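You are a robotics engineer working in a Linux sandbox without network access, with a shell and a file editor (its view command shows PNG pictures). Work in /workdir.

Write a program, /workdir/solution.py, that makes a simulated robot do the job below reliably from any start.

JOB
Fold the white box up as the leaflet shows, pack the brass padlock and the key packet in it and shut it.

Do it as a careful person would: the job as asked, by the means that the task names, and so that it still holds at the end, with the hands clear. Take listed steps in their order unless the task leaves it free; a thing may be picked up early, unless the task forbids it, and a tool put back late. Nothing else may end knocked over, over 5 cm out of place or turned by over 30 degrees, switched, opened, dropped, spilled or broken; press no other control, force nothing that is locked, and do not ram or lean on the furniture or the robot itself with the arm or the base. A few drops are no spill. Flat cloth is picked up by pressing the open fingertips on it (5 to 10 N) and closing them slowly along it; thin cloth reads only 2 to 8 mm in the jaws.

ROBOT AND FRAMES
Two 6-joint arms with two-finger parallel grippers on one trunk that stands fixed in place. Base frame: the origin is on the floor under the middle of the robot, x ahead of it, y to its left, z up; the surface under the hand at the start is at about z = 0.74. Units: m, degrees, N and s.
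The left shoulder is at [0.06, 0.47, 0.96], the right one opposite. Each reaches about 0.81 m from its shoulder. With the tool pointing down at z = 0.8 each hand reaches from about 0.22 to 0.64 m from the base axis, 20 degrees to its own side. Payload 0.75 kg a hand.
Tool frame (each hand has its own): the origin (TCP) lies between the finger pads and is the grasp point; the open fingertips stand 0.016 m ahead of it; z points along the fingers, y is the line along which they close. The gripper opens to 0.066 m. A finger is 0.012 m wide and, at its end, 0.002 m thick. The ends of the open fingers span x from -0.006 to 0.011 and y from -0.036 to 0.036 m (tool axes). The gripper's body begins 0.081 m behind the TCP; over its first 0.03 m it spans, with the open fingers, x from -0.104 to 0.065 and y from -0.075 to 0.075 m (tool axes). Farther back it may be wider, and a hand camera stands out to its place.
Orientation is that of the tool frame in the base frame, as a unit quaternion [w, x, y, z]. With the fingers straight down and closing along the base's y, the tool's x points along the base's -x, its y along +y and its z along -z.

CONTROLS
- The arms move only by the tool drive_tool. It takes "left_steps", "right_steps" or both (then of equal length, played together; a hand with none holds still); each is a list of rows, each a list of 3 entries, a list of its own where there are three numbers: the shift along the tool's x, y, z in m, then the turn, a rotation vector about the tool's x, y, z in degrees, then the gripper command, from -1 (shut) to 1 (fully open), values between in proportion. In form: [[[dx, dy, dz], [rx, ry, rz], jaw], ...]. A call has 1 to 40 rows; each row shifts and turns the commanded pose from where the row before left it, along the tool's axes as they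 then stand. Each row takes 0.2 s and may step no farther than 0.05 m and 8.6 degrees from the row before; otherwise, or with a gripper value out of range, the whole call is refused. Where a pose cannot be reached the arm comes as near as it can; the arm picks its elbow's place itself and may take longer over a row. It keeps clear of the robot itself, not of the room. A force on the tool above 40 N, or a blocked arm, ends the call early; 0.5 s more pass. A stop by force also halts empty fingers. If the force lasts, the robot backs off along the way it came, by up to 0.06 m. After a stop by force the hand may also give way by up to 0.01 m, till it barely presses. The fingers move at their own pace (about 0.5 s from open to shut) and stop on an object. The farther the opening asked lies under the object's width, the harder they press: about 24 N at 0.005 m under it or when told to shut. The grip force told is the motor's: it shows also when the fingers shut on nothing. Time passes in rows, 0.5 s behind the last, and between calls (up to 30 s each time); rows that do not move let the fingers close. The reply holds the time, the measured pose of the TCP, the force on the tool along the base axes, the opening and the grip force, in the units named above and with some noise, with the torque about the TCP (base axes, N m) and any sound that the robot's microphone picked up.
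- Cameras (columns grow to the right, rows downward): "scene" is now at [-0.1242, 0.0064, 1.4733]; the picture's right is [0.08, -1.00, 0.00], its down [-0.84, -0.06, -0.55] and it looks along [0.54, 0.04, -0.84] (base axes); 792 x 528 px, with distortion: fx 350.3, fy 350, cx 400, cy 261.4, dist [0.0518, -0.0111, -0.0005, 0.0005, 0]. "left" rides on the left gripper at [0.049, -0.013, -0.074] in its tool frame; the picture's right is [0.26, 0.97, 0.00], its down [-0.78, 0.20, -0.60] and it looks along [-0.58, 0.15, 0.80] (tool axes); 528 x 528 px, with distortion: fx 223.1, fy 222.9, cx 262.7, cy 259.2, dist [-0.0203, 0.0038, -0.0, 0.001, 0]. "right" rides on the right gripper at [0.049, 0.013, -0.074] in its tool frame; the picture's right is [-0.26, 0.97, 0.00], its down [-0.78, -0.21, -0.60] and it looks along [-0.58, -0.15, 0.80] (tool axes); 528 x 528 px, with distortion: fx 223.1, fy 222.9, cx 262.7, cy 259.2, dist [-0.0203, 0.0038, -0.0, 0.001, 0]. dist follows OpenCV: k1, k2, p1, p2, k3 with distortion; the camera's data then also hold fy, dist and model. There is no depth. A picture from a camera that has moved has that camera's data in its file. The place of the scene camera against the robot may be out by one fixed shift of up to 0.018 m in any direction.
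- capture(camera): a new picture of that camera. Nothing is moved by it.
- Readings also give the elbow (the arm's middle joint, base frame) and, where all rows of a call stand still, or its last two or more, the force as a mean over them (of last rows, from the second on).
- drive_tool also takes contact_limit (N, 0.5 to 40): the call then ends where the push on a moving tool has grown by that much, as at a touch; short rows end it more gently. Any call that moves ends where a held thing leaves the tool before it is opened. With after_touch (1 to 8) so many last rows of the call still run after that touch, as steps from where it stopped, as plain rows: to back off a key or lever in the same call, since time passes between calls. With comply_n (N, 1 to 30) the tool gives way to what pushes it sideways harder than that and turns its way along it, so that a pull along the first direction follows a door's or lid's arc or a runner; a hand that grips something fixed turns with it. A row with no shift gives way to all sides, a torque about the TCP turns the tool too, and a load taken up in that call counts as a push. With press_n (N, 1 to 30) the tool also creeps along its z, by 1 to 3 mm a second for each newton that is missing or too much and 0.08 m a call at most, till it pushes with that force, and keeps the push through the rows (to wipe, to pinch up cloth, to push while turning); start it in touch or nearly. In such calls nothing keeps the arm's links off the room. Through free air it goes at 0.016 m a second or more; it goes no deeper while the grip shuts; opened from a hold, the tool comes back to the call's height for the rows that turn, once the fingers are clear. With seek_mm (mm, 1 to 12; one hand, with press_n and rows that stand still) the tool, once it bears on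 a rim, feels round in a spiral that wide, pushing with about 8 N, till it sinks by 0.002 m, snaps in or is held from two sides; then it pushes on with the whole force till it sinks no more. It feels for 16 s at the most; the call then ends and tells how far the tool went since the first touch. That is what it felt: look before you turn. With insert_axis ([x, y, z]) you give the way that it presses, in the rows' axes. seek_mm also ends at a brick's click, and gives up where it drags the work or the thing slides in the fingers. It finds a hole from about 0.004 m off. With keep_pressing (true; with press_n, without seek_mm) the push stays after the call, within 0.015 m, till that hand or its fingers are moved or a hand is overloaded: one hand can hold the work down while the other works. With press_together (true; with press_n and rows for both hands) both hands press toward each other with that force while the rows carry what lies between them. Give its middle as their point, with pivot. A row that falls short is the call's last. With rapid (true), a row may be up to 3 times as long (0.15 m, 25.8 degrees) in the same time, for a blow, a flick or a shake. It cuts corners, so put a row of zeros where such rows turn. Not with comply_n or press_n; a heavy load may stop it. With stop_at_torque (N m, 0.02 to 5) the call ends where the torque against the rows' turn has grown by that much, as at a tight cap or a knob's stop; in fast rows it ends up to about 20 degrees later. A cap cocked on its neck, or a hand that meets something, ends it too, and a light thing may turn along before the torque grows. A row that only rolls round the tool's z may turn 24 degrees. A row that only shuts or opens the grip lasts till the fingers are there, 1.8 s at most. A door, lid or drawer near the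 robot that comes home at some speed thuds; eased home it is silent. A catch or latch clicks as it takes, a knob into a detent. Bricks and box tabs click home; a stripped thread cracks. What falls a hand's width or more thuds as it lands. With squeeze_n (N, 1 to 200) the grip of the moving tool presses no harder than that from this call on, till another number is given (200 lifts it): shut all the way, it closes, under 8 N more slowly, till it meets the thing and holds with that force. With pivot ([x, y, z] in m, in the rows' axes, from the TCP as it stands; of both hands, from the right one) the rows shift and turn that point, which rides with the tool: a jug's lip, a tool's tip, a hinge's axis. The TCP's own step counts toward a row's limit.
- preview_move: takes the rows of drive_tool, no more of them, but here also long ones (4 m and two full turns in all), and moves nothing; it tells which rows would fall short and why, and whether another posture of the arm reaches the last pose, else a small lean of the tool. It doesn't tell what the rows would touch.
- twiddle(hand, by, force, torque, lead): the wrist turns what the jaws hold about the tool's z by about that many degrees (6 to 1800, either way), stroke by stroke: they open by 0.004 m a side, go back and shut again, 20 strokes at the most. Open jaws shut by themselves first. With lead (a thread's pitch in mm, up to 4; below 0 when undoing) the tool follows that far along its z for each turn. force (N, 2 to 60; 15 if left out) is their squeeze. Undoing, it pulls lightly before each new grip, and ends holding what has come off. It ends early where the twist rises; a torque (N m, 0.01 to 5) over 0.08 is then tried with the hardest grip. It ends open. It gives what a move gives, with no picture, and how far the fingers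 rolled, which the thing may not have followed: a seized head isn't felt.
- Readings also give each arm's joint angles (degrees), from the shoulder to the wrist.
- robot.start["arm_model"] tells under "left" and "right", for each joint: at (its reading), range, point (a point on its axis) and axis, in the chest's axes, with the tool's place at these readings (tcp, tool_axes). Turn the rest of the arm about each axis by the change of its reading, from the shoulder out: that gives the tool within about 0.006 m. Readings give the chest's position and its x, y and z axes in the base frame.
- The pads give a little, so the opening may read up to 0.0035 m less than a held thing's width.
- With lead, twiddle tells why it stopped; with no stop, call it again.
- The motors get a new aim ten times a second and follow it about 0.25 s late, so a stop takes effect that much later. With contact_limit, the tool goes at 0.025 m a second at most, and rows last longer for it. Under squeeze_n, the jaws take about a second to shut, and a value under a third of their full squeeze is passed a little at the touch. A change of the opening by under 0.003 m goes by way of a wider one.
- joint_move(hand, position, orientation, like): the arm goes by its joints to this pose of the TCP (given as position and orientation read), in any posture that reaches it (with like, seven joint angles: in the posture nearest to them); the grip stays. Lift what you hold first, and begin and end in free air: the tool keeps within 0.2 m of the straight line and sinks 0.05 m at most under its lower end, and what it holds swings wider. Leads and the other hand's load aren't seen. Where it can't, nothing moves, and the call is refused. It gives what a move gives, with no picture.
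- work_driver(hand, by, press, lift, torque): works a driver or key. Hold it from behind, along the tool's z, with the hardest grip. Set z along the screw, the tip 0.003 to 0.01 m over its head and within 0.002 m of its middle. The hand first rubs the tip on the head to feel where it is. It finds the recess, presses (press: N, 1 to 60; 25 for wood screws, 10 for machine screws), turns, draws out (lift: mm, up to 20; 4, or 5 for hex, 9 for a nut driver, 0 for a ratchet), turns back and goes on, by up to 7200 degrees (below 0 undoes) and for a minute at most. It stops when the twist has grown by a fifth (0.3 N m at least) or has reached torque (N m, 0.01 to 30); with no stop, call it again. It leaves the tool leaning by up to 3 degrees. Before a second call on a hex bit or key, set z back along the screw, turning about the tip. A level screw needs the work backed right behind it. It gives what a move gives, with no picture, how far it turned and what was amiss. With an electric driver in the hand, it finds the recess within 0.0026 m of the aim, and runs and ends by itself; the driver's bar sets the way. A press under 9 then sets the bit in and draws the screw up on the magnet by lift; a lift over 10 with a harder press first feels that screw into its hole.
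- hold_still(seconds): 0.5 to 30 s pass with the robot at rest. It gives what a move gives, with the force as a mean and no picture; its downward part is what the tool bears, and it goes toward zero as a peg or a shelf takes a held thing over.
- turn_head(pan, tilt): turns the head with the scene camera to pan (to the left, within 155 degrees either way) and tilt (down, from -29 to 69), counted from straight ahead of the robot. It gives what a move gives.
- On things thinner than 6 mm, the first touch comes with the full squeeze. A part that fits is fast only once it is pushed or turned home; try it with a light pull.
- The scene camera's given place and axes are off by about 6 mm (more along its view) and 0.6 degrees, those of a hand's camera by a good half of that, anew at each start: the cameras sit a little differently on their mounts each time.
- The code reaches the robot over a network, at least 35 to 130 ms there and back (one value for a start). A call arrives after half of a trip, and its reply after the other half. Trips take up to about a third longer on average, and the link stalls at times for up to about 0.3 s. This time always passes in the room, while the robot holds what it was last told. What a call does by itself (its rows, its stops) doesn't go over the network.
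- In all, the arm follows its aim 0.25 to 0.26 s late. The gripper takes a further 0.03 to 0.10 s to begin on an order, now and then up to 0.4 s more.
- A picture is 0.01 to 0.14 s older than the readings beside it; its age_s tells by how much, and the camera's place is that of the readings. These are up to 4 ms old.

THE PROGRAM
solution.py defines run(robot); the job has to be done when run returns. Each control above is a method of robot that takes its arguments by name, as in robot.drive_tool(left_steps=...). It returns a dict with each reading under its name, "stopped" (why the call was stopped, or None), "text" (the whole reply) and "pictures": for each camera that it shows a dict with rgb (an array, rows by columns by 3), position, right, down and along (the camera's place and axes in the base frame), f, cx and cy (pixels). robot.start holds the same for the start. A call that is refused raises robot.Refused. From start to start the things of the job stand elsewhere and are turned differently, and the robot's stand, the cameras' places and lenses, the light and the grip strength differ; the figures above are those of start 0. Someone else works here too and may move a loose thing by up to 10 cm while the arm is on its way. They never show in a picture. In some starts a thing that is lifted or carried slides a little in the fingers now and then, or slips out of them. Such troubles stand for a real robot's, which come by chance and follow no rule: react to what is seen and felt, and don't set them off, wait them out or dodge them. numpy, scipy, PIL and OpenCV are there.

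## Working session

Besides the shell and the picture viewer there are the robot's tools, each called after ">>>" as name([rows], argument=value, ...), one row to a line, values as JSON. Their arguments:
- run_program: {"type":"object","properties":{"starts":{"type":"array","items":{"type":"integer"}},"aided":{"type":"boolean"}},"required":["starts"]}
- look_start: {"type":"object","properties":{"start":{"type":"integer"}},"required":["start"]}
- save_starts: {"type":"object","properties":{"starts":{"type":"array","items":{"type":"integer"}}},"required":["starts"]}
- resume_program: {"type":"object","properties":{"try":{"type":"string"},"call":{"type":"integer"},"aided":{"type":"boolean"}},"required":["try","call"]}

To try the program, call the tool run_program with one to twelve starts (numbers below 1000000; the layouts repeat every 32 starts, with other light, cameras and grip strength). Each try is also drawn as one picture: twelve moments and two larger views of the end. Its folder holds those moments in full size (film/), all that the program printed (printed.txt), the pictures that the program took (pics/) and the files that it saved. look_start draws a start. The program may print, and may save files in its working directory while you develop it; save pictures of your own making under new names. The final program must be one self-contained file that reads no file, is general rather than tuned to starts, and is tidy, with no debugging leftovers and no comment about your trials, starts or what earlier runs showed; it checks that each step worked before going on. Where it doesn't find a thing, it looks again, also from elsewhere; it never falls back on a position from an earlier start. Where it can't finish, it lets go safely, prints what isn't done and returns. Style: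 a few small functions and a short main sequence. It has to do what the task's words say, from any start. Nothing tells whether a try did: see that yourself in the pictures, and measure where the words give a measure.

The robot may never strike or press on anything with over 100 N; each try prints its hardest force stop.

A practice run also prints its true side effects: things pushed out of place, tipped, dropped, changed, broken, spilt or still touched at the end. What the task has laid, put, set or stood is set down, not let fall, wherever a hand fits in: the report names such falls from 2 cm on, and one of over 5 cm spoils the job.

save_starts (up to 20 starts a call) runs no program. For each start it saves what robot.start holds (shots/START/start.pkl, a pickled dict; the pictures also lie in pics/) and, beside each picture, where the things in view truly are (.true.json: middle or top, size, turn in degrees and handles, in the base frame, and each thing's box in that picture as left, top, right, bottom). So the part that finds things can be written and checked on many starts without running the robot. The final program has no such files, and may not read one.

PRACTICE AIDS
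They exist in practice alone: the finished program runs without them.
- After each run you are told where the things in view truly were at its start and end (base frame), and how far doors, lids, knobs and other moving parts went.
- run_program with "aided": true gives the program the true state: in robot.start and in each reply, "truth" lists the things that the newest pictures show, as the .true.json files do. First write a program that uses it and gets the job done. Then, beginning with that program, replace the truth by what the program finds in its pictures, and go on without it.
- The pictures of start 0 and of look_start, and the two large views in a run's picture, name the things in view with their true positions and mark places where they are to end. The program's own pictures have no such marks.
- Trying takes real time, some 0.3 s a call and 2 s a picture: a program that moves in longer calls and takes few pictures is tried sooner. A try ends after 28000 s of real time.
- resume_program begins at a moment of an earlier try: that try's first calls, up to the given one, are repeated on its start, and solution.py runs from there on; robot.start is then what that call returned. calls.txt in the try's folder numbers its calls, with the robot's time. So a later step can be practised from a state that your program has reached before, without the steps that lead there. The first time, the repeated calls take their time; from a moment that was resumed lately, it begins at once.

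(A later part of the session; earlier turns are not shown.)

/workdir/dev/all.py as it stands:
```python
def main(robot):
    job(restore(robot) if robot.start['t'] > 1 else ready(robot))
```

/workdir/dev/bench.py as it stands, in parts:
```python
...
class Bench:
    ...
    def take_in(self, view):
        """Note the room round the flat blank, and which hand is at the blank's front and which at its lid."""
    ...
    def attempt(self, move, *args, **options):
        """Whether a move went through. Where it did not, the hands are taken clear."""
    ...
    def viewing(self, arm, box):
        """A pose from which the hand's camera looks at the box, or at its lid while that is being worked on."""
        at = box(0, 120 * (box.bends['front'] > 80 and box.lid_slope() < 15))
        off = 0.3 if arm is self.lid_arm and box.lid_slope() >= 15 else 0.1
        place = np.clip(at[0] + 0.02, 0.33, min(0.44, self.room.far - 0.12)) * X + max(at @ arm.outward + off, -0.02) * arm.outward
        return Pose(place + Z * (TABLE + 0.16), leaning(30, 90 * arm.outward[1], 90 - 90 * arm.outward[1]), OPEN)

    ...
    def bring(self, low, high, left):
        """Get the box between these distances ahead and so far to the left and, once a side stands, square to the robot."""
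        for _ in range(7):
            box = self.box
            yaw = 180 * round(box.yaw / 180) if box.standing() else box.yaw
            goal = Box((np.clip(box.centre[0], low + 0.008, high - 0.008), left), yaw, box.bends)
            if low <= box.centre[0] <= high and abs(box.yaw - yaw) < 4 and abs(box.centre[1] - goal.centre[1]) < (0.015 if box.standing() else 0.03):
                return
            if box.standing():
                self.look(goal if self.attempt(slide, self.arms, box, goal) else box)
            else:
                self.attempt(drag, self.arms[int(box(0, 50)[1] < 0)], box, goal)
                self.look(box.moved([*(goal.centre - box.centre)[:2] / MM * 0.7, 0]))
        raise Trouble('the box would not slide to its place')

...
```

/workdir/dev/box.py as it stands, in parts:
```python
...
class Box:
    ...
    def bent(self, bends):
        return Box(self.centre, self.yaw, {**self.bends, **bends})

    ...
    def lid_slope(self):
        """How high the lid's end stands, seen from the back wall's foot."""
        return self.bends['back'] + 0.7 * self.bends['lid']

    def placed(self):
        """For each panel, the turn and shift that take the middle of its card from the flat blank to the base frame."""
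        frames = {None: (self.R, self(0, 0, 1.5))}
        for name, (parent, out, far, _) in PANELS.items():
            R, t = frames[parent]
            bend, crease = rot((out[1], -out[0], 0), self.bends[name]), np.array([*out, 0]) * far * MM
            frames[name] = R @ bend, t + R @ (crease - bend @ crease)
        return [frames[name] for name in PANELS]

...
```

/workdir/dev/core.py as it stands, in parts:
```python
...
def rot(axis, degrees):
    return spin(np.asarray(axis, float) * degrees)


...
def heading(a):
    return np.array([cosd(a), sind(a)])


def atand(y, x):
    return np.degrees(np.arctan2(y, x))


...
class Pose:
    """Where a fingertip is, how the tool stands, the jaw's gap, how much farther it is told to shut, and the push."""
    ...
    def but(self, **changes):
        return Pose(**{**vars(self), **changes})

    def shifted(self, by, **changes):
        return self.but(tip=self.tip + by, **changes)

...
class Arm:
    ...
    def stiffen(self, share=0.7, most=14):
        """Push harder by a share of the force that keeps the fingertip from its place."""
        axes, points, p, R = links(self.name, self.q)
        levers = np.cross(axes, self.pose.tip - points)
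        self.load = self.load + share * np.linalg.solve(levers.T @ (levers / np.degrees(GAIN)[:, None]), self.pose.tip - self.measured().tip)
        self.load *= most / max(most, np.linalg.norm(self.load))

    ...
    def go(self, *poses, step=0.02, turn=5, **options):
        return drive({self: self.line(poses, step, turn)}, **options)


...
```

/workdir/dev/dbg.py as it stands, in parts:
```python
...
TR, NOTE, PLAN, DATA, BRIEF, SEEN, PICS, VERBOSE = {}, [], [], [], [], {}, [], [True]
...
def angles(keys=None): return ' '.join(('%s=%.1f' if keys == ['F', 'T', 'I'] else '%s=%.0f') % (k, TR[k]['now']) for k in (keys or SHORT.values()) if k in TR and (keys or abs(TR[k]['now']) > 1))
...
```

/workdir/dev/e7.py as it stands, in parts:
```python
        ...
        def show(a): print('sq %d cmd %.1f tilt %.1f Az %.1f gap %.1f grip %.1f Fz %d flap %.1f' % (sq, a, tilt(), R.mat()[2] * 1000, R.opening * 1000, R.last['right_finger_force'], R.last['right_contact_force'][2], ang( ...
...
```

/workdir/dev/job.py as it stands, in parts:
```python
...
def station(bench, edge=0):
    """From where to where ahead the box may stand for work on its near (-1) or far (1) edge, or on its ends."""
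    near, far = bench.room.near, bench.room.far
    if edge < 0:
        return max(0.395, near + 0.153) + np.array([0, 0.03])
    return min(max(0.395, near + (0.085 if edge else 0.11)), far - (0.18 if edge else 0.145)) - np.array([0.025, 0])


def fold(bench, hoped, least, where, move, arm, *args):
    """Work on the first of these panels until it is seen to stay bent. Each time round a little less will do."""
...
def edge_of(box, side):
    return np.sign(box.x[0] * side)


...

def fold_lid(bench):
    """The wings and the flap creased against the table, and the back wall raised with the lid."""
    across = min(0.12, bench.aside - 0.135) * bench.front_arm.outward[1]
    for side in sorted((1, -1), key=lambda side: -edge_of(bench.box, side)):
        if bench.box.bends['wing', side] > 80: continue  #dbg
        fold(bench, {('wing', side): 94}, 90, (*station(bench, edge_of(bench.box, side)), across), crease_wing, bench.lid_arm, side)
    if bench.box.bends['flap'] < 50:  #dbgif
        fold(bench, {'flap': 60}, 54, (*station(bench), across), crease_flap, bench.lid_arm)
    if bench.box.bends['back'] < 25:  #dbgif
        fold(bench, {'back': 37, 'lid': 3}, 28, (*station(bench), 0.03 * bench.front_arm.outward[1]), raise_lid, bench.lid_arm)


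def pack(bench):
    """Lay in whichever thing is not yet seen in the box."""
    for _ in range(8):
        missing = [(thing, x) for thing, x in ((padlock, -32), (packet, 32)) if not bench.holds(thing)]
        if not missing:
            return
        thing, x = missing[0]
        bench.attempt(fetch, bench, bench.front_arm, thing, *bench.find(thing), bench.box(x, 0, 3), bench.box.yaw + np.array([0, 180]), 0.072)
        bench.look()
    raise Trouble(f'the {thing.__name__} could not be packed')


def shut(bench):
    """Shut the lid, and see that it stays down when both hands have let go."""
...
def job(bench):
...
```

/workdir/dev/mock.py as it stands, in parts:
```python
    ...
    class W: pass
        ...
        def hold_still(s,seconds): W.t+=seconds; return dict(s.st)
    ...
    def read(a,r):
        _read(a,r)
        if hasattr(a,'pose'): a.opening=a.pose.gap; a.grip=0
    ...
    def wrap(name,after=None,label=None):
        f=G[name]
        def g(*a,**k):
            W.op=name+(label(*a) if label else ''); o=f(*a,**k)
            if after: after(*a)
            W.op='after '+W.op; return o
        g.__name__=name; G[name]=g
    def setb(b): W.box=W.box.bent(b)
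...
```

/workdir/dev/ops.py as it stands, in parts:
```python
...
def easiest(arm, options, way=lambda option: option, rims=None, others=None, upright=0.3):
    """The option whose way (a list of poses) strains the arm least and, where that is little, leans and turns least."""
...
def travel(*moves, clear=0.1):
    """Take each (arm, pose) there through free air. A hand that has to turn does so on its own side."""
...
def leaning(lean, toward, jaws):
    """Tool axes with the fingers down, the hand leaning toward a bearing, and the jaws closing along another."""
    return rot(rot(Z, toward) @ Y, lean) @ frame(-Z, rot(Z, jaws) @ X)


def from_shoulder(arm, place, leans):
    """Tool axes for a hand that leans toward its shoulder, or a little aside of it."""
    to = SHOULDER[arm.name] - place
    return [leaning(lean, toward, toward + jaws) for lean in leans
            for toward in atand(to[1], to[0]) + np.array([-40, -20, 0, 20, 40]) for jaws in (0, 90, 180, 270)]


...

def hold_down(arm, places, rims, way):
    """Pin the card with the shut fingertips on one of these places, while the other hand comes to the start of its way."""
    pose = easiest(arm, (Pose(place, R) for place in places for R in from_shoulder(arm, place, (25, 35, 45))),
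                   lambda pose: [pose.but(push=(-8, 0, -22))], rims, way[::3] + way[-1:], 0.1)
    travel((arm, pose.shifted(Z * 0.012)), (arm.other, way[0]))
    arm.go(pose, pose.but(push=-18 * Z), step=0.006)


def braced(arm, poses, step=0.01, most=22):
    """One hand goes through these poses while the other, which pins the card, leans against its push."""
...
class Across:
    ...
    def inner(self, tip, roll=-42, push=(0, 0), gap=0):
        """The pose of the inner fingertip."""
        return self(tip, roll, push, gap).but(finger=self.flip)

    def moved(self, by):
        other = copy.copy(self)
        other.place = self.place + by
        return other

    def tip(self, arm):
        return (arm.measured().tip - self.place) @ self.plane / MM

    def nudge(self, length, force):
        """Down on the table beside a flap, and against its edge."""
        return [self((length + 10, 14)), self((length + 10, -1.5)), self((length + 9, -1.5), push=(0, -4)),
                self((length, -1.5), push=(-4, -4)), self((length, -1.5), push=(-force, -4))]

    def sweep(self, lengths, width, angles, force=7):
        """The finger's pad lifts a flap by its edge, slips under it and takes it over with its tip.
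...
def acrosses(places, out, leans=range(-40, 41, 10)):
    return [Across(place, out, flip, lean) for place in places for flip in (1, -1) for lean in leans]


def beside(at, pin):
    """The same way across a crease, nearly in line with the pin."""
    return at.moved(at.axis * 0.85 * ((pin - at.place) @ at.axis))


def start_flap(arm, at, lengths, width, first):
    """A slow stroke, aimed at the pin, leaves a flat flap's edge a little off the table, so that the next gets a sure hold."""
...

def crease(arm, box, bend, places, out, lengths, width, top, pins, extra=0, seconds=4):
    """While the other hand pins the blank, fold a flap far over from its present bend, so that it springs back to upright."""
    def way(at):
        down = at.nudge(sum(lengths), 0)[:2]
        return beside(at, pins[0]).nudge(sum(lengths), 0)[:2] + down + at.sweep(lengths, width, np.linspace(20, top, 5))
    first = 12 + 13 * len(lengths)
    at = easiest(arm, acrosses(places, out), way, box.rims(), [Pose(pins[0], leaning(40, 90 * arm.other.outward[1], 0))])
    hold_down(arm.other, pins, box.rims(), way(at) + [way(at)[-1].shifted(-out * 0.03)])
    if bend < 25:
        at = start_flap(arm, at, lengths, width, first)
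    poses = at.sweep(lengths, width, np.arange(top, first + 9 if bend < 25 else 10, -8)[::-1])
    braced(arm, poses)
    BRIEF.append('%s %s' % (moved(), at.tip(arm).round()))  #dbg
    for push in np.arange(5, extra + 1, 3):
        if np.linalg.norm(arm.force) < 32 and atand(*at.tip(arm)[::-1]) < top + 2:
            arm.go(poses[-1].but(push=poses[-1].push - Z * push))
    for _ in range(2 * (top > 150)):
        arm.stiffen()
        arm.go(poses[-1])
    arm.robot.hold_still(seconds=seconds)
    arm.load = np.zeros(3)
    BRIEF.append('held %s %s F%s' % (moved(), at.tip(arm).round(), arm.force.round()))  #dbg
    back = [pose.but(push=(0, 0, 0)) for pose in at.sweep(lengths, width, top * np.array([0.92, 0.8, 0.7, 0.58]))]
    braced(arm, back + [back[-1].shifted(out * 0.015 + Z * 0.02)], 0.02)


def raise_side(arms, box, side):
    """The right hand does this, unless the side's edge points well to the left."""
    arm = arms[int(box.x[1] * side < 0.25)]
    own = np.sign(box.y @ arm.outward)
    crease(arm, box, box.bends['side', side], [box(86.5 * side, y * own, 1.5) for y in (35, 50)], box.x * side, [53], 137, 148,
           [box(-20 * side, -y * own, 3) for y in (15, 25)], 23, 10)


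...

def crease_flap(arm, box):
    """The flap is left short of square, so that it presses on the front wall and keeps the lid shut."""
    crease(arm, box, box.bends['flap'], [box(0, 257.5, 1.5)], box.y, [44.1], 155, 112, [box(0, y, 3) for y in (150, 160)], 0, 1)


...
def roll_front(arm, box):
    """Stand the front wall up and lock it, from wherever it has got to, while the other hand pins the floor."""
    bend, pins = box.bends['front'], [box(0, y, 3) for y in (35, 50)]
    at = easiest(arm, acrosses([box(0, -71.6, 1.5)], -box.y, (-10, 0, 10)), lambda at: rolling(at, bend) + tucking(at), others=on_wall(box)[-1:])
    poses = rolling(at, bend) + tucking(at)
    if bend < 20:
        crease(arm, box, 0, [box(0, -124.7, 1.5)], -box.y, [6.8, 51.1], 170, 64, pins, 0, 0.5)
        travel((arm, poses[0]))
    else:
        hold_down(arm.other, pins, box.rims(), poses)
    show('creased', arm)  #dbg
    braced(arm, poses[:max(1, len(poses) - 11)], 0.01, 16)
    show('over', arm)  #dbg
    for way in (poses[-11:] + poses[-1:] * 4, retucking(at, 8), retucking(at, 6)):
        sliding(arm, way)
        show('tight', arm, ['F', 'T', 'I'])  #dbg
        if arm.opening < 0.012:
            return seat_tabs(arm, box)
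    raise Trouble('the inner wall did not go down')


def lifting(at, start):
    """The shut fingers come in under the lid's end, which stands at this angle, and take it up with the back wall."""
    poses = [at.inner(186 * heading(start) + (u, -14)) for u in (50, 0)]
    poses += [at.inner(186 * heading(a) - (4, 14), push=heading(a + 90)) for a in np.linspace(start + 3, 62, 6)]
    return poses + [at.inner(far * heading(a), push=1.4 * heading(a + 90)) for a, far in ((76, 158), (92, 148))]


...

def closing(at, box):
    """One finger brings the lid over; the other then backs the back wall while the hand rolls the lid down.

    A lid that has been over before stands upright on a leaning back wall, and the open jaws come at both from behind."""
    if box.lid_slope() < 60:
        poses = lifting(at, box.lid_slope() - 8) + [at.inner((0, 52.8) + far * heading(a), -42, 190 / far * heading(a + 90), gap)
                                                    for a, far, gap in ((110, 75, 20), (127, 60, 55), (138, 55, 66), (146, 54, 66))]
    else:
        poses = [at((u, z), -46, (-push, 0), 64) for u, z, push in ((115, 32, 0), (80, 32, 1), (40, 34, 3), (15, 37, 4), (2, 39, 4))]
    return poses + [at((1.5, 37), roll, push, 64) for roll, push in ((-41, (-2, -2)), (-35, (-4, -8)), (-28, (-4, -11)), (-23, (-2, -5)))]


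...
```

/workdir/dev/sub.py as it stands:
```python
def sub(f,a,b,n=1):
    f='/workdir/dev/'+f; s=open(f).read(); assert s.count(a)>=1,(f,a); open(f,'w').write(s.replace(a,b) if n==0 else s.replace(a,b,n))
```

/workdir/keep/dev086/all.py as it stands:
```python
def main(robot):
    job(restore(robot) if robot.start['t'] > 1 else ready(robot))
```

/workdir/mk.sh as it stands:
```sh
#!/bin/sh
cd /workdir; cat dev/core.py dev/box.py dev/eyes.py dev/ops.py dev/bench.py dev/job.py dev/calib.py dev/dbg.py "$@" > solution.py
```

View /workdir/start0/pics/000_scene.png

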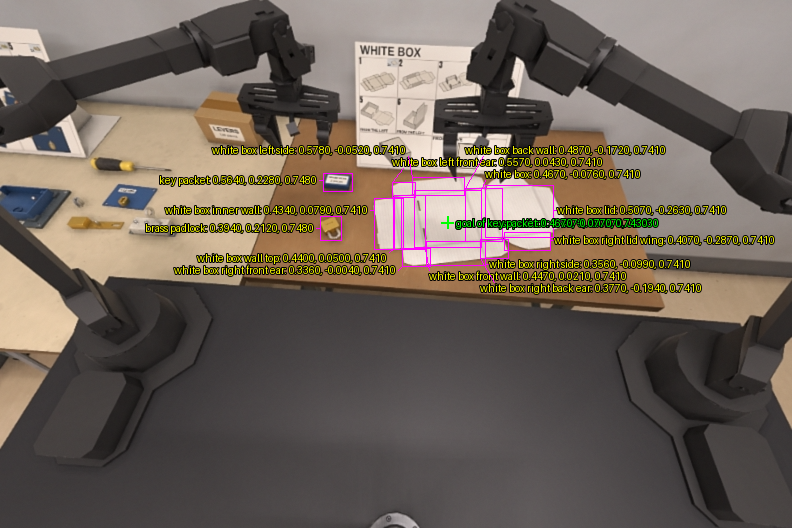

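```bash
cd /workdir && mkdir -p keep/dev093 && cp dev/{core,box,eyes,ops,bench,job,dbg,final}.py keep/dev093/ && cat > tmp/ed14a.py <<'EOF'
import sys; sys.path.insert(0,'/workdir/dev')
from sub import sub
sub('box.py', '''    def placed(self):''', '''    def swung(self, places, degrees):
        """Places turned upward about the back wall's foot."""
        foot = self(0, 71.6, 1.5)
        return foot + (places - foot) @ rot(self.x, degrees).T

    def placed(self):''')
sub('ops.py', '''def hold_down(arm, places, rims, way):
    """Pin the card with the shut fingertips on one of these places, while the other hand comes to the start of its way."""
    pose = easiest(arm, (Pose(place, R) for place in places for R in from_shoulder(arm, place, (25, 35, 45))),
                   lambda pose: [pose.but(push=(-8, 0, -22))], rims, way[::3] + way[-1:], 0.1)
    travel((arm, pose.shifted(Z * 0.012)), (arm.other, way[0]))
    arm.go(pose, pose.but(push=-18 * Z), step=0.006)
''', '''def pinning(arm, places, rims, way):
    """A pose with the shut fingertips on one of these places, clear of the other hand's way."""
    return easiest(arm, (Pose(place, R) for place in places for R in from_shoulder(arm, place, (25, 35, 45))),
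                   lambda pose: [pose.but(push=(-8, 0, -22))], rims, way[::3] + way[-1:], 0.1)


def hold_down(arm, pin, start):
    """One hand pins the card while the other comes to its start."""
    travel((arm, pin.shifted(Z * 0.012)), (arm.other, start))
    arm.go(pin, pin.but(push=-18 * Z), step=0.006)


@contextlib.contextmanager
def held_flat(arm, box, pin, start):
    """The same for a flap that has to lie on the table. A raised lid is pressed flat, which tips the tray, and is let up again after."""
    if not box.raised():
        hold_down(arm, pin, start)
        yield
        return
    arc, waiting = [pin.but(tip=box.swung(pin.tip, a)) for a in np.linspace(0, box.lid_slope() + 12, 6)], arm.other.pose
    travel((arm, arc[-1]))
    arm.go(*arc[::-1], pin.but(push=-18 * Z), step=0.01)
    show('flat', arm)  #dbg
    travel((arm.other, start))
    yield
    travel((arm.other, waiting))
    arm.go(*arc, step=0.01)
''')
sub('box.py', '''    def swung(self''', '''    def raised(self):
        return self.lid_slope() > 12

    def swung(self''')
old = open('/workdir/dev/ops.py').read()
a, b = old.index('def crease(arm'), old.index('def raise_side')
sub('ops.py', old[a:b], '''def fold_over(arm, at, lengths, width, angles, extra, seconds):
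    """Sweep a flap through these angles, press it down with so much extra force, hold it, and ease it back."""
    poses, top = at.sweep(lengths, width, angles), angles[-1]
    braced(arm, poses)
    BRIEF.append('%s %s' % (moved(), at.tip(arm).round()))  #dbg
    for push in np.arange(5, extra + 1, 3):
        if np.linalg.norm(arm.force) < 32 and atand(*at.tip(arm)[::-1]) < top + 2:
            arm.go(poses[-1].but(push=poses[-1].push - Z * push))
    for _ in range(2 * (top > 150)):
        arm.stiffen()
        arm.go(poses[-1])
    arm.robot.hold_still(seconds=seconds)
    arm.load = np.zeros(3)
    BRIEF.append('held %s %s F%s' % (moved(), at.tip(arm).round(), arm.force.round()))  #dbg
    back = [pose.but(push=(0, 0, 0)) for pose in at.sweep(lengths, width, top * np.array([0.92, 0.8, 0.7, 0.58]))]
    braced(arm, back + [back[-1].shifted(at.out * 0.015 + Z * 0.02)], 0.02)


def crease(arm, box, bend, places, out, lengths, width, top, pins, extra=0, seconds=4):
    """While the other hand pins the blank, fold a flap from its present bend up to the top one, from where it springs back."""
    def way(at):
        down = at.nudge(sum(lengths), 0)[:2]
        return beside(at, pins[0]).nudge(sum(lengths), 0)[:2] + down + at.sweep(lengths, width, np.linspace(20, top, 5))
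    first, rims = 12 + 13 * len(lengths), box.swung(box.rims(), -box.lid_slope() * box.raised())
    at = easiest(arm, acrosses(places, out), way, rims, [Pose(pins[0], leaning(40, 90 * arm.other.outward[1], 0))])
    pin = pinning(arm.other, pins, rims, way(at) + [way(at)[-1].shifted(-out * 0.03)])
    with held_flat(arm.other, box, pin, way(at)[0 if bend < 12 else 2]):
        if bend < 12:
            at = start_flap(arm, at, lengths, width, first)
        fold_over(arm, at, lengths, width, np.arange(top, first + 9 if bend < 12 else min(bend, 22) - 12, -8)[::-1], extra, seconds)


''')
sub('ops.py', '''def crease_flap(arm, box):
    """The flap is left short of square, so that it presses on the front wall and keeps the lid shut."""
    crease(arm, box, box.bends['flap'], [box(0, 257.5, 1.5)], box.y, [44.1], 155, 112, [box(0, y, 3) for y in (150, 160)], 0, 1)
''', '''def crease_flap(arm, box, top):
    crease(arm, box, box.bends['flap'], [box(0, 257.5, 1.5)], box.y, [44.1], 155, top, [box(0, y, 3) for y in (160, 170)], 0, 1)
''')
sub('ops.py', "        hold_down(arm.other, pins, box.rims(), poses)\n", "        hold_down(arm.other, pinning(arm.other, pins, box.rims(), poses), poses[0])\n")
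old = open('/workdir/dev/ops.py').read()
a, b = old.index('def lifting(at'), old.index('def closing')
sub('ops.py', old[a:b], '''def lifting(at, start, end):
    """The shut fingers come in under the lid's end, which stands at this angle and so far out, and take it up with the back wall."""
    poses = [at.inner(end * heading(start) + (u, -14)) for u in (50, 0)]
    poses += [at.inner(end * heading(a) - (4, 14), push=heading(a + 90)) for a in np.linspace(start + 3, 62, 6)]
    return poses + [at.inner(far * heading(a), push=1.4 * heading(a + 90)) for a, far in ((76, end - 28), (92, end - 38))]


def raise_lid(arm, box):
    """While the other hand pins the floor, stand the back wall up by the lid's flap, whose edge is off the table."""
    def way(at):
        return lifting(at, max(4, box.lid_slope() - 4), 216)
    at = easiest(arm, acrosses([box(0, 71.6, 1.5)], box.y, (-20, -10, 0, 10, 20)), way)
    rims = np.vstack([box.rims(), box.bent({'back': 85, 'lid': 15}).rims()])
    hold_down(arm.other, pinning(arm.other, [box(0, y, 3) for y in (0, 10)], rims, way(at)), way(at)[0])
    braced(arm, way(at)[1:], 0.015, 16)
    show('up', arm)  #dbg
    arm.robot.hold_still(seconds=2)
    braced(arm, [pose.but(push=(0, 0, 0)) for pose in lifting(at, 30, 216)[-2::-1]], 0.025, 16)


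''')
sub('ops.py', "lifting(at, box.lid_slope() - 8) + [at.inner((0, 52.8) + far * heading(a), -42, 190 / far * heading(a + 90), gap)\n                                                    for a",
 "lifting(at, box.lid_slope() - 8, 186) + [at.inner((0, 52.8) + far * heading(a), -42, 190 / far * heading(a + 90), gap)\n                                                         for a")
old = open('/workdir/dev/job.py').read()
a, b = old.index('def fold_lid'), old.index('def pack')
sub('job.py', old[a:b], '''def fold_lid(bench):
    """The back wall up with the lid, for which the flap's edge is eased off the table, and then the wings and the flap in.

    The flap is left short of square, so that it presses on the front wall and keeps the lid shut."""
    arm, across = bench.lid_arm, min(0.12, bench.aside - 0.135) * bench.front_arm.outward[1]
    if bench.box.bends['flap'] < 14:  #dbgif
        fold(bench, {'flap': 20}, 15, (*station(bench), across), crease_flap, arm, 48)
    if bench.box.bends['back'] < 25:  #dbgif
        fold(bench, {'back': 37, 'lid': 3}, 28, (*station(bench), across), raise_lid, arm)
    for side in sorted((1, -1), key=lambda side: -edge_of(bench.box, side)):
        if bench.box.bends['wing', side] > 80: continue  #dbg
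        fold(bench, {('wing', side): 94}, 90, (*station(bench, edge_of(bench.box, side)), across), crease_wing, arm, side)
    if bench.box.bends['flap'] < 50:  #dbgif
        fold(bench, {'flap': 60}, 54, (*station(bench), across), crease_flap, arm, 112)
    bench.bring(*station(bench), 0.03 * bench.front_arm.outward[1])


''')
sub('bench.py', '''        at = box(0, 120 * (box.bends['front'] > 80 and box.lid_slope() < 15))
        off = 0.3 if arm is self.lid_arm and box.lid_slope() >= 15 else 0.1''', '''        at = box(0, 120 * (box.bends['front'] > 80 and not box.raised()))
        off = 0.31 if arm is self.lid_arm and box.raised() else 0.1''')
sub('bench.py', "self.attempt(slide, self.arms, box, goal)", "self.attempt(slide, [self.front_arm] if box.raised() else self.arms, box, goal)")
EOF
python3 tmp/ed14a.py && cat dev/mock.py && cat dev/eyes.py | sed -n '/^def follow/,/^def /p'
```

```text
import sys, pickle, json, os, copy, time
import numpy as np
from scipy.spatial.transform import Rotation as Rot
from scipy.spatial.distance import cdist
from multiprocessing import Pool
q2R=lambda q:Rot.from_quat(np.roll(q,-1)).as_matrix()
ROOMS=pickle.load(open('/workdir/tmp/rooms.pkl','rb'))
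def one(S):
    G={}; exec(open('/workdir/solution.py').read(),G); Box,Pose,Z=G['Box'],G['Pose'],G['Z']
    class W: pass
    W.box=Box(*ROOMS[S]['box']); T=ROOMS[S]['T']; W.op='start'; W.worst={}; W.t=0
    W.things={'padlock':[np.r_[(T['brass padlock']['centre']+G['rot'](Z,T['brass padlock']['yaw'])@[0,-.016,0])[:2],.74],T['brass padlock']['yaw']],'packet':[np.r_[T['key packet']['centre'][:2],.74],T['key packet']['yaw']+90]}
    room=G['Room'].__new__(G['Room']); vars(room).update(ROOMS[S]['room']); room.right=room.left-0.95
    room.leaflet=np.array([[room.far+.35*h,y,.74+h] for h in np.arange(0,.27,.02) for y in np.arange(room.left-.56,room.left-.2,.015)])
    def note(k,v,lim):
        if v<lim and v<W.worst.get((W.op,k),9e9): W.worst[W.op,k]=v
    class Robot:
        class Refused(Exception): pass
        def __init__(s):
            s.start=pickle.load(open(f'/workdir/shots/{S}/start.pkl','rb'))
            s.st={k:v for k,v in s.start.items() if k!='pictures'}; s.st['text']=''; s.st['stopped']=None
            s.P={n:(np.array(s.st[n+'_position']),q2R(s.st[n+'_orientation'])) for n in('left','right')}
        def drive_tool(s,**kw):
            N=max(len(kw.get(n+'_steps',[])) for n in s.P); W.t+=N*.2+.6; rims=W.box.rims()
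            for i in range(N):
                B={}
                for n in s.P:
                    p,R=s.P[n]
                    if n+'_steps' in kw:
                        d,w,j=kw[n+'_steps'][i]
                        assert np.linalg.norm(d)<=0.05*(3 if kw.get('rapid') else 1) and np.linalg.norm(w)<=8.6*(3 if kw.get('rapid') else 1) and abs(j)<=1,(d,w,j,W.op)
                        p=p+R@d; R=R@Rot.from_rotvec(w,degrees=True).as_matrix(); s.P[n]=p,R; s.st[n+'_opening']=(j+1)*0.033
                    if n+'_steps' in kw: W.last[n]=W.meant.get(id(kw[n+'_steps'][i]),(None,W.last.get(n)))[1]
                    pm,Rm=W.last.get(n) or (p,R)
                    b=B[n]=np.c_[pm+G['BALLS'][:,:3]@Rm.T,G['BALLS'][:,3]]
                    if n+'_steps' in kw:
                        q=G['ik'](n,p,R); k=n[0]
                        if q is None: note(k+' REACH',-1,0); continue
                        s.st[n+'_joint angles']=np.insert(q*G['JOINT_SIGN'][n],2,0).tolist()
                        m=np.minimum(q-G['LOWEST'],G['HIGHEST']-q); note(k+' joint%d'%(m.argmin()+1),m.min(),-2 if m.argmin()==5 else 0); note(k+' reach',580-1000*np.linalg.norm(p-R[:,2]*.2-G['SHOULDER'][n]),5)
                        note(k+' plate',1000*(np.maximum(b[:,0]-.175,b[:,2]-.845)-b[:,3]).min(),6); note(k+' leaflet',1000*(cdist(b[:,:3],room.leaflet)-b[:,3:]).min(),6)
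                        note(k+' table',1000*(b[:-1,2]-b[:-1,3]-.74).min(),0)
                        if W.op not in ('raise_lid','shut_lid','press_lid'): note(k+' rims',1000*(cdist(b[:-1,:3],rims)-b[:-1,3:]).min(),3)
                note('hands',1000*(cdist(B['left'][:,:3],B['right'][:,:3])-B['left'][:,3:]-B['right'][:,3]).min(),5)
            for n,(p,R) in s.P.items(): s.st[n+'_position']=p.tolist(); s.st[n+'_orientation']=np.roll(Rot.from_matrix(R).as_quat(),1).tolist()
            return dict(s.st)
        def joint_move(s,hand,position,orientation,like=None):
            s.P[hand]=W.last[hand]=np.array(position),q2R(orientation)
            return s.drive_tool(**{hand+'_steps':[[[0,0,0],[0,0,0],min(1,s.st[hand+'_opening']/0.033-1)]]})
        def hold_still(s,seconds): W.t+=seconds; return dict(s.st)
        def turn_head(s,**kw): return dict(s.st)
    A=G['Arm']; _read=A.read; _row=A.row; W.meant={}; W.last={}
    def row(a,q,pose):
        r=_row(a,q,pose); W.meant[id(r)]=r,G['fk'](a.name,q); return r
    A.row=row
    def read(a,r):
        _read(a,r)
        if hasattr(a,'pose'): a.opening=a.pose.gap; a.grip=0
    A.read=read; A.measured=lambda a:a.pose if hasattr(a,'q') and not a.adrift else a.pose.but(tip=a.read_pose[0]+a.read_pose[1]@G['fingertip'](a.read_pose[1],a.opening,a.pose.finger),R=a.read_pose[1])
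    class V:
        def search(s,thing,*a): return (1,*W.things[thing.__name__])
    Bn=G['Bench']; Bn.overview=Bn.close_view=Bn.picture=lambda *a:V(); Bn.look_over=lambda b:None
    G['follow']=lambda *a:(1,W.box); G['looked']=G['found']=lambda *a:None; G['show']=lambda *a:None; G['moved']=lambda:''; G['where']=lambda:''; G['state']=lambda a:''
    V.search=lambda s,thing,*a:(1,*W.things[thing.__name__]) if thing.__name__ in W.things else (1,W.box.centre,W.box.yaw)
    def wrap(name,after=None,label=None):
        f=G[name]
        def g(*a,**k):
            W.op=name+(label(*a) if label else ''); o=f(*a,**k)
            if after: after(*a)
            W.op='after '+W.op; return o
        g.__name__=name; G[name]=g
    def setb(b): W.box=W.box.bent(b)
    def slid(arms,box,goal): W.box=Box(goal.centre,goal.yaw,W.box.bends)
    def dragged(arm,box,goal): by=goal.centre-box.centre; by*=min(1.2,.12/np.linalg.norm(by))*.75; W.box=box.moved([*by[:2]*1000,0])
    def fetched(b,arm,thing,place,yaw,goal,yaws,high):
        W.things[thing.__name__]=[place+W.raked,yaw] if W.raked is not None else [np.r_[goal[:2],.74],yaws[0]]; W.raked=None
    W.raked=None
    def raked(arm,place): to=(G['SHOULDER'][arm.name]-place)*(1,1,0); W.raked=G['unit'](to)*(min(.13,np.linalg.norm(to)-.57)+.02)
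    wrap('rake',raked)
    def rolled(a,b): setb(dict(front=90,top=88,inner=92)); a.clicks=2
    wrap('slide',slid); wrap('drag',dragged); wrap('fetch',fetched,lambda *a:a[2].__name__[2:4]+('P' if a[-1]>.05 else '')); wrap('roll_front',rolled)
    wrap('raise_side',lambda a,b,s:setb({('side',s):90,('ear',s,1):-18,('ear',s,-1):-18}),lambda a,b,s:'NF'[int(b.x[0]*s>0)]); wrap('fold_ear',lambda a,b,s,e:setb({('ear',s,e):90}),lambda a,b,s,e:'NF'[int(b.x[0]*s>0)]+'fb'[e>0])
    wrap('crease_wing',lambda a,b,s:setb({('wing',s):92}),lambda a,b,s:'NF'[int(b.x[0]*s>0)]); wrap('crease_flap',lambda *k:setb(dict(flap=60))); wrap('raise_lid',lambda *k:setb(dict(back=37,lid=3))); wrap('shut_lid',lambda *k:setb(dict(back=88,lid=92)))
    G['TR']['t']=0; Bn.holds=lambda b,thing:W.box.bends['lid']<60 and np.linalg.norm((W.things[thing.__name__][0]-W.box.centre)[:2])<0.05
    b=Bn(Robot()); b.box=W.box; G['Room']=lambda *a:room; b.take_in(None); out='ok'
    try:
        for a in b.arms: a.leaflet=room.leaflet; a.home(G['parked'](a))
        W.op='survey'
        for a in b.arms: b.take_survey(a)
        G['job'](b)
    except G['Trouble'] as e: out='FAILED %s %s'%(W.op,e)
    tr=[l for l in G['LINES'] if 'TROUBLE' in l]
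    return '%2d %s t%.0f %s %s'%(S,out,W.t,'; '.join('%s %s %.0f'%(*k,v) for k,v in W.worst.items()),tr[:2] if tr else '')
if __name__=='__main__':
    with Pool(2) as p:
        for o in p.imap(one,list(map(int,sys.argv[1:])) or range(32)): print(o,flush=True)
def follow(box, views, loose):
    """The box as the views show it, given about how it was, and the share of its edges that they bear out."""
    def score(each, unknown=()):
        return agreement(each, views, unknown) - sum(abs(each.bends[name] - box.bends[name]) for name in loose) / 15
    boxes = [settle(box, views, (16, 10, 6, 4), ())]
    for i, name in enumerate(loose):
        peaks = []
        for each in boxes:
            row = [each.bent({name: bend}) for bend in range(-75 if 'ear' in name else -6, 118, 3)]
            scores = np.array([score(bent, loose[i + 1:]) for bent in row])
            peaks += [(scores[k], row[k]) for k in np.flatnonzero(scores == maximum_filter1d(scores, 7))]
        boxes = [each for _, each in sorted(peaks, key=lambda peak: -peak[0])[:2]]
    best = max((settle(each, views, (4, 3, 2), loose) for each in boxes), key=score)
    return np.concatenate([view.support(best)[1] for view in views]).mean(), best


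class Room:
    """The table's edges, and points on the leaflet that leans behind the blank."""

    def __init__(self, view, box):
        points = grid((0.15, -0.8), (0.85, 0.6), TABLE, 0.005)
        wood, white = (view.colour(name, points) > 0.5 for name in ('wood', 'white'))
        xs, ys = points[:, 0, 0], points[0, :, 1]
        self.near = xs[np.argmax(wood[:, ys > -0.6].mean(1) > 0.2)] + 0.005
        self.right, self.left = ys[np.flatnonzero(wood[(xs > self.near) & (xs < self.near + 0.35)].mean(0) > 0.3)[[0, -1]]]
        flat = (points - box.centre) @ box.R / MM
        blank = (np.abs(flat[..., 0]) < 150) & (np.abs(flat[..., 1] - 58) < 255)
        behind = (xs > self.near + 0.22)[:, None] & (ys < self.left - 0.05) & (ys > self.right + 0.1)
        leaflet = cv2.morphologyEx(np.uint8(white & ~blank & behind), cv2.MORPH_OPEN, np.ones((5, 5)))
        _, labels, stats, _ = cv2.connectedComponentsWithStats(cv2.dilate(leaflet, np.ones((5, 5))))
        leaflet &= labels == np.argmax([0, *stats[1:, cv2.CC_STAT_AREA]])
        feet = points[leaflet.argmax(0), np.arange(len(ys))][leaflet.any(0)] if leaflet.any() else np.array([[0.85, 0, TABLE]])
        self.far = np.percentile(feet[:, 0], 10)
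        feet = feet[feet[:, 0] < self.far + 0.1]
        self.leaflet = np.vstack([feet[::3] + (0.35 * high, 0, high) for high in np.arange(0, 0.27, 0.02)])
```

```bash
cd /workdir && python3 - <<'EOF'
s=open('dev/mock.py').read()
s=s.replace("wrap('crease_flap',lambda *k:setb(dict(flap=60)))","wrap('crease_flap',lambda a,b,top:setb(dict(flap=60 if top>90 else 20)),lambda a,b,top:str(top))")
s=s.replace("""                B={}
""","""                B={}
                if W.box.raised() and W.op.startswith('crease'):
                    pm,Rm=W.last[W.front]; tip=(pm+Rm[:,2]*.0163-W.box(0,71.6,1.5))@W.box.R
                    a=min(W.box.lid_slope(),G['atand'](tip[2],tip[1])) if tip[1]>0.04 else W.box.lid_slope()
                    rims=W.box.swung(W.box.rims(),a-W.box.lid_slope())
""")
s=s.replace("b.take_in(None); out='ok'","b.take_in(None); out='ok'; W.front=b.front_arm.name")
open('dev/mock.py','w').write(s)
EOF
./mk.sh dev/all.py && time OMP_NUM_THREADS=1 python3 dev/mock.py
```

```text
 0 ok t648  
 1 ok t655 fold_earNf l plate 4; roll_front r plate 4 
 2 ok t645 crease_flap48 l joint6 -3; after crease_flap48 l joint6 -3 
 3 ok t689  
 4 ok t660  
 5 ok t659 crease_flap48 l joint6 -3; after crease_flap48 l joint6 -3 
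 6 ok t686 survey l joint5 -1; raise_sideF r reach -13; raise_sideF r joint2 -0; fold_earFb l reach -2; after fold_earFb l reach -2; crease_wingN l joint6 -6; crease_wingN l rims 2; after crease_wingN l joint6 -6 
 7 ok t635  
 8 ok t629  
 9 ok t668 crease_flap48 l joint6 -3; after crease_flap48 l joint6 -3 
10 ok t697 fold_earFf r leaflet 2 
11 ok t667 crease_flap48 l joint6 -3; after crease_flap48 l joint6 -3 
12 ok t648 raise_sideF r leaflet 2 
13 ok t653  
14 ok t656  
15 ok t656  
16 ok t632  
17 ok t672 rake l leaflet -16; rake l reach -3 
18 ok t655  
19 ok t649 fetchdl l joint5 -9 
20 ok t633  
21 ok t644  
22 ok t656  
23 ok t642  
24 ok t673  
25 ok t656  
26 ok t638  
27 ok t663  
28 ok t652 raise_sideN l reach -4 
29 ok t644  
30 ok t669 crease_flap48 l joint6 -3; after crease_flap48 l joint6 -3 
31 ok t639  
real	1m4.025s
user	2m5.092s
sys	0m0.350s
```

>>> run_program(starts=[44,45,15,54], aided=true)

```text
start 44: the program ran to its end; ended at 756 s after 399 calls; force stops 0; side effects: none; picture: runs/094_start44/film.png
truly, at the start (base frame, m): white box middle [0.375, -0.117, 0.741], turned -167.0 degrees; brass padlock middle [0.319, 0.121, 0.748], turned 57.0 degrees; white box inside top [0.376, -0.118, 0.743], turned -167.0 degrees; key packet middle [0.486, 0.171, 0.748], turned 111.0 degrees; white box left side middle [0.486, -0.092, 0.741], turned to -0.0 degrees (shut 90.0, open 0.0); white box back wall middle [0.397, -0.213, 0.741], turned to -0.0 degrees (shut 90.0, open 0.0); white box front wall middle [0.354, -0.021, 0.741], turned to -0.0 degrees (shut 90.0, open 0.0); white box left back ear middle [0.507, -0.187, 0.741], turned to 0.0 degrees (shut 90.0, open 0.0); white box right side middle [0.265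, -0.141, 0.741], turned to -0.0 degrees (shut 90.0, open 0.0); white box wall top middle [0.347, 0.008, 0.741], turned to -0.0 degrees (shut 90.0, open 0.0); white box left front ear middle [0.464, 0.003, 0.741], turned to -0.0 degrees (shut 90.0, open 0.0); white box right back ear middle [0.286, -0.237, 0.741], turned to 0.0 degrees (shut 90.0, open 0.0); white box inner wall middle [0.341, 0.037, 0.741], turned to -0.0 degrees (shut 90.0, open 0.0); white box right front ear middle [0.244, -0.046, 0.741], turned to -0.0 degrees (shut 90.0, open 0.0); white box lid middle [0.417, -0.304, 0.741], turned to -0.0 degrees (shut 90.0, open 0.0); white box left lid wing middle [0.517, -0.284, 0.741], turned to 0.0 degrees (shut 90.0, open 0.0)
truly, at the end (base frame, m): lever key middle [0.316, 0.527, 0.781], turned -90.0 degrees; lock cover middle [0.413, 0.663, 0.747], turned -93.0 degrees; deadbolt middle [0.314, 0.693, 0.749], turned -86.0 degrees; keyhole curtain middle [0.376, 0.772, 0.749], turned -65.0 degrees; yellow screwdriver middle [0.513, 0.698, 0.755], turned -88.0 degrees; white box wall top middle [0.389, 0.107, 0.794], turned to 93.8 degrees (shut 90.0, open 0.0); white box front wall middle [0.389, 0.11, 0.768], turned to 89.5 degrees (shut 90.0, open 0.0); white box inner wall middle [0.389, 0.103, 0.768], turned to 85.4 degrees (shut 90.0, open 0.0); stock carton middle [0.7, 0.46, 0.785], turned -95.0 degrees
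truly, parts that move: white box left side turns from 90 (shut) to 0 (open) degrees: -0 at the start, -0 to 152.7 on the way, 90.7 at the end; white box back wall turns from 90 (shut) to 0 (open) degrees: -0 at the start, -0.9 to 90.5 on the way, 87.8 at the end; white box front wall turns from 90 (shut) to 0 (open) degrees: -0 at the start, -0.1 to 90.5 on the way, 89.5 at the end; white box left back ear turns from 90 (shut) to 0 (open) degrees: 0 at the start, -45.6 to 159.3 on the way, 90 at the end; white box right side turns from 90 (shut) to 0 (open) degrees: -0 at the start, -0 to 157.2 on the way, 90.5 at the end; white box wall top turns from 90 (shut) to 0 (open) degrees: -0 at the start, -0.1 to 94.7 on the way, 93.8 at the end; white box left front ear turns from 90 (shut) to 0 (open) degrees: -0 at the start, -51.7 to 160.4 on the way, 89.6 at the end; white box right back ear turns from 90 (shut) to 0 (open) degrees: 0 at the start, -62.7 to 161.8 on the way, 90.3 at the end
END t756 box 389 38 179  R=90 L=91 rf=90 lf=90 rb=90 lb=90 F=90 T=94 I=85 B=88 lid=94 rw=93 lw=96 flap=85

start 45: the program ran to its end; ended at 750 s after 387 calls; force stops 0; side effects: none; picture: runs/094_start45/film.png
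truly, at the start (base frame, m): white box middle [0.446, -0.094, 0.741], turned -162.0 degrees; brass padlock middle [0.49, 0.254, 0.748], turned 92.0 degrees; white box inside top [0.447, -0.095, 0.743], turned -162.0 degrees; key packet middle [0.52, 0.178, 0.748], turned -105.0 degrees; white box right side middle [0.338, -0.128, 0.741], turned to 0.0 degrees (shut 90.0, open 0.0); white box right front ear middle [0.309, -0.036, 0.741], turned to -0.0 degrees (shut 90.0, open 0.0); white box right back ear middle [0.369, -0.221, 0.741], turned to 0.0 degrees (shut 90.0, open 0.0); white box front wall middle [0.416, 0.0, 0.741], turned to -0.0 degrees (shut 90.0, open 0.0); white box back wall middle [0.476, -0.187, 0.741], turned to -0.0 degrees (shut 90.0, open 0.0); white box wall top middle [0.407, 0.028, 0.741], turned to -0.0 degrees (shut 90.0, open 0.0); white box inner wall middle [0.398, 0.056, 0.741], turned to -0.0 degrees (shut 90.0, open 0.0); white box right lid wing middle [0.409, -0.31, 0.741], turned to 0.0 degrees (shut 90.0, open 0.0); white box left front ear middle [0.524, 0.034, 0.741], turned to -0.0 degrees (shut 90.0, open 0.0); white box left side middle [0.554, -0.059, 0.741], turned to -0.0 degrees (shut 90.0, open 0.0); white box lid middle [0.505, -0.276, 0.741], turned to 0.0 degrees (shut 90.0, open 0.0); white box left back ear middle [0.584, -0.152, 0.741], turned to 0.0 degrees (shut 90.0, open 0.0)
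truly, at the end (base frame, m): lever key middle [0.416, 0.577, 0.781], turned -90.0 degrees; deadbolt middle [0.414, 0.743, 0.749], turned -86.0 degrees; lock cover middle [0.513, 0.713, 0.747], turned -93.0 degrees; white box wall top middle [0.397, 0.104, 0.794], turned to 93.7 degrees (shut 90.0, open 0.0); white box front wall middle [0.397, 0.107, 0.768], turned to 89.5 degrees (shut 90.0, open 0.0)
truly, parts that move: white box right side turns from 90 (shut) to 0 (open) degrees: 0 at the start, 0 to 154.4 on the way, 89.9 at the end; white box right front ear turns from 90 (shut) to 0 (open) degrees: -0 at the start, -57.7 to 161.3 on the way, 89.6 at the end; white box right back ear turns from 90 (shut) to 0 (open) degrees: 0 at the start, -52.4 to 161.4 on the way, 89.5 at the end; white box front wall turns from 90 (shut) to 0 (open) degrees: -0 at the start, -0.1 to 90.4 on the way, 89.5 at the end; white box back wall turns from 90 (shut) to 0 (open) degrees: -0 at the start, -0.6 to 90.5 on the way, 87.7 at the end; white box wall top turns from 90 (shut) to 0 (open) degrees: -0 at the start, -0 to 94.2 on the way, 93.7 at the end; white box inner wall turns from 90 (shut) to 0 (open) degrees: -0 at the start, -0 to 109.3 on the way, 85.5 at the end; white box right lid wing turns from 90 (shut) to 0 (open) degrees: 0 at the start, 0 to 160.8 on the way, 94 at the end
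END t750 box 396 35 179  R=90 L=90 rf=90 lf=90 rb=90 lb=90 F=90 T=94 I=86 B=88 lid=94 rw=94 lw=95 flap=86

start 15: the program ran to its end; ended at 736 s after 402 calls; force stops 0; side effects: none; picture: runs/094_start15/film.png
truly, at the start (base frame, m): white box middle [0.327, -0.049, 0.741], turned -172.0 degrees; brass padlock middle [0.3, 0.333, 0.748], turned 161.0 degrees; white box inside top [0.328, -0.051, 0.743], turned -172.0 degrees; key packet middle [0.367, 0.225, 0.748], turned 26.0 degrees; white box back wall middle [0.342, -0.146, 0.741], turned to -0.0 degrees (shut 90.0, open 0.0); white box left side middle [0.439, -0.033, 0.741], turned to -0.0 degrees (shut 90.0, open 0.0); white box front wall middle [0.313, 0.048, 0.741], turned to -0.0 degrees (shut 90.0, open 0.0); white box left back ear middle [0.453, -0.129, 0.741], turned to 0.0 degrees (shut 90.0, open 0.0); white box right side middle [0.216, -0.065, 0.741], turned to -0.0 degrees (shut 90.0, open 0.0); white box wall top middle [0.309, 0.078, 0.741], turned to -0.0 degrees (shut 90.0, open 0.0); white box left front ear middle [0.425, 0.064, 0.741], turned to -0.0 degrees (shut 90.0, open 0.0); white box right back ear middle [0.23, -0.162, 0.741], turned to 0.0 degrees (shut 90.0, open 0.0); white box right front ear middle [0.202, 0.031, 0.741], turned to -0.0 degrees (shut 90.0, open 0.0); white box lid middle [0.355, -0.238, 0.741], turned to -0.0 degrees (shut 90.0, open 0.0); white box inner wall middle [0.305, 0.107, 0.741], turned to -0.0 degrees (shut 90.0, open 0.0); white box left lid wing middle [0.457, -0.227, 0.741], turned to 0.0 degrees (shut 90.0, open 0.0)
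truly, at the end (base frame, m): lever key middle [0.316, 0.627, 0.781], turned -90.0 degrees; cover screw middle [0.313, 0.657, 0.765], turned 90.0 degrees; cover screw middle [0.313, 0.683, 0.765], turned 90.0 degrees; lock cover middle [0.413, 0.763, 0.747], turned -93.0 degrees; deadbolt middle [0.314, 0.793, 0.749], turned -86.0 degrees; white box wall top middle [0.39, 0.102, 0.794], turned to 92.9 degrees (shut 90.0, open 0.0); white box front wall middle [0.39, 0.105, 0.768], turned to 89.5 degrees (shut 90.0, open 0.0)
truly, parts that move: white box back wall turns from 90 (shut) to 0 (open) degrees: -0 at the start, -0.7 to 90.6 on the way, 87.7 at the end; white box left side turns from 90 (shut) to 0 (open) degrees: -0 at the start, -0 to 152 on the way, 90.1 at the end; white box front wall turns from 90 (shut) to 0 (open) degrees: -0 at the start, -0.1 to 90.5 on the way, 89.5 at the end; white box left back ear turns from 90 (shut) to 0 (open) degrees: 0 at the start, -42.8 to 159.7 on the way, 89.5 at the end; white box right side turns from 90 (shut) to 0 (open) degrees: -0 at the start, -0 to 157 on the way, 90.1 at the end; white box wall top turns from 90 (shut) to 0 (open) degrees: -0 at the start, -0.1 to 93.1 on the way, 92.9 at the end; white box left front ear turns from 90 (shut) to 0 (open) degrees: -0 at the start, -49.4 to 162.9 on the way, 89.6 at the end; white box right back ear turns from 90 (shut) to 0 (open) degrees: 0 at the start, -62.4 to 165.9 on the way, 89.8 at the end
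END t736 box 388 33 178  R=90 L=90 rf=90 lf=90 rb=90 lb=90 F=90 T=93 I=86 B=88 lid=93 rw=94 lw=97 flap=87

start 54: the program ran to its end; ended at 853 s after 418 calls; force stops 0; side effects: none; picture: runs/094_start54/film.png
truly, at the start (base frame, m): white box middle [0.371, -0.063, 0.741], turned 179.0 degrees; brass padlock middle [0.292, 0.151, 0.748], turned 163.0 degrees; white box inside top [0.371, -0.064, 0.743], turned 179.0 degrees; key packet middle [0.486, 0.163, 0.748], turned 175.0 degrees; white box back wall middle [0.369, -0.161, 0.741], turned to -0.0 degrees (shut 90.0, open 0.0); white box right back ear middle [0.256, -0.157, 0.741], turned to 0.0 degrees (shut 90.0, open 0.0); white box right side middle [0.258, -0.06, 0.741], turned to -0.0 degrees (shut 90.0, open 0.0); white box lid middle [0.366, -0.254, 0.741], turned to -0.0 degrees (shut 90.0, open 0.0); white box right lid wing middle [0.264, -0.254, 0.741], turned to 0.0 degrees (shut 90.0, open 0.0); white box left back ear middle [0.482, -0.163, 0.741], turned to 0.0 degrees (shut 90.0, open 0.0); white box front wall middle [0.374, 0.036, 0.741], turned to -0.0 degrees (shut 90.0, open 0.0); white box left side middle [0.484, -0.065, 0.741], turned to -0.0 degrees (shut 90.0, open 0.0); white box inner wall middle [0.375, 0.095, 0.741], turned to -0.0 degrees (shut 90.0, open 0.0); white box right front ear middle [0.261, 0.038, 0.741], turned to -0.0 degrees (shut 90.0, open 0.0); white box wall top middle [0.374, 0.066, 0.741], turned to -0.0 degrees (shut 90.0, open 0.0); white box left lid wing middle [0.468, -0.26, 0.741], turned to 0.0 degrees (shut 90.0, open 0.0)
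truly, at the end (base frame, m): white box middle [0.4, 0.119, 0.741], turned 177.0 degrees; brass padlock middle [0.288, 0.283, 0.748], turned 90.0 degrees; white box inside top [0.4, 0.117, 0.743], turned 177.0 degrees; key packet middle [0.483, 0.285, 0.748], turned 180.0 degrees; white box lid flap middle [0.385, -0.142, 0.818], turned to 19.5 degrees (shut 90.0, open 0.0); white box wall top middle [0.404, 0.187, 0.794], turned to 94.1 degrees (shut 90.0, open 0.0); white box front wall middle [0.405, 0.19, 0.768], turned to 89.5 degrees (shut 90.0, open 0.0); white box inner wall middle [0.404, 0.183, 0.768], turned to 85.2 degrees (shut 90.0, open 0.0); white box left lid wing middle [0.47, -0.065, 0.795], turned to 96.5 degrees (shut 90.0, open 0.0); white box lid middle [0.39, -0.066, 0.775], turned to 18.2 degrees (shut 90.0, open 0.0); white box left side middle [0.486, 0.114, 0.768], turned to 90.9 degrees (shut 90.0, open 0.0); white box right side middle [0.314, 0.124, 0.768], turned to 90.9 degrees (shut 90.0, open 0.0); white box right lid wing middle [0.311, -0.056, 0.795], turned to 97.9 degrees (shut 90.0, open 0.0); white box left back ear middle [0.453, 0.048, 0.768], turned to 91.6 degrees (shut 90.0, open 0.0); white box right back ear middle [0.339, 0.051, 0.768], turned to 83.2 degrees (shut 90.0, open 0.0); white box back wall middle [0.395, 0.021, 0.744], turned to 6.4 degrees (shut 90.0, open 0.0)
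truly, parts that move: white box back wall turns from 90 (shut) to 0 (open) degrees: -0 at the start, -1.2 to 29.7 on the way, 6.4 at the end; white box right back ear turns from 90 (shut) to 0 (open) degrees: 0 at the start, -63.1 to 161.6 on the way, 83.2 at the end; white box right side turns from 90 (shut) to 0 (open) degrees: -0 at the start, -0 to 157 on the way, 90.9 at the end; white box lid turns from 90 (shut) to 0 (open) degrees: -0 at the start, -0.2 to 83.9 on the way, 18.2 at the end; white box right lid wing turns from 90 (shut) to 0 (open) degrees: 0 at the start, 0 to 163.9 on the way, 97.9 at the end; white box left back ear turns from 90 (shut) to 0 (open) degrees: 0 at the start, -41.4 to 160.5 on the way, 91.6 at the end; white box front wall turns from 90 (shut) to 0 (open) degrees: -0 at the start, -0.1 to 90.5 on the way, 89.5 at the end; white box left side turns from 90 (shut) to 0 (open) degrees: -0 at the start, -0 to 151.6 on the way, 90.9 at the end
FAILED the panel ('wing', 1) would not stay folded t852 box 400 119 177  R=91 L=91 rf=90 lf=90 rb=83 lb=92 F=90 T=94 I=85 B=6 lid=18 rw=98 lw=96 flap=20
```

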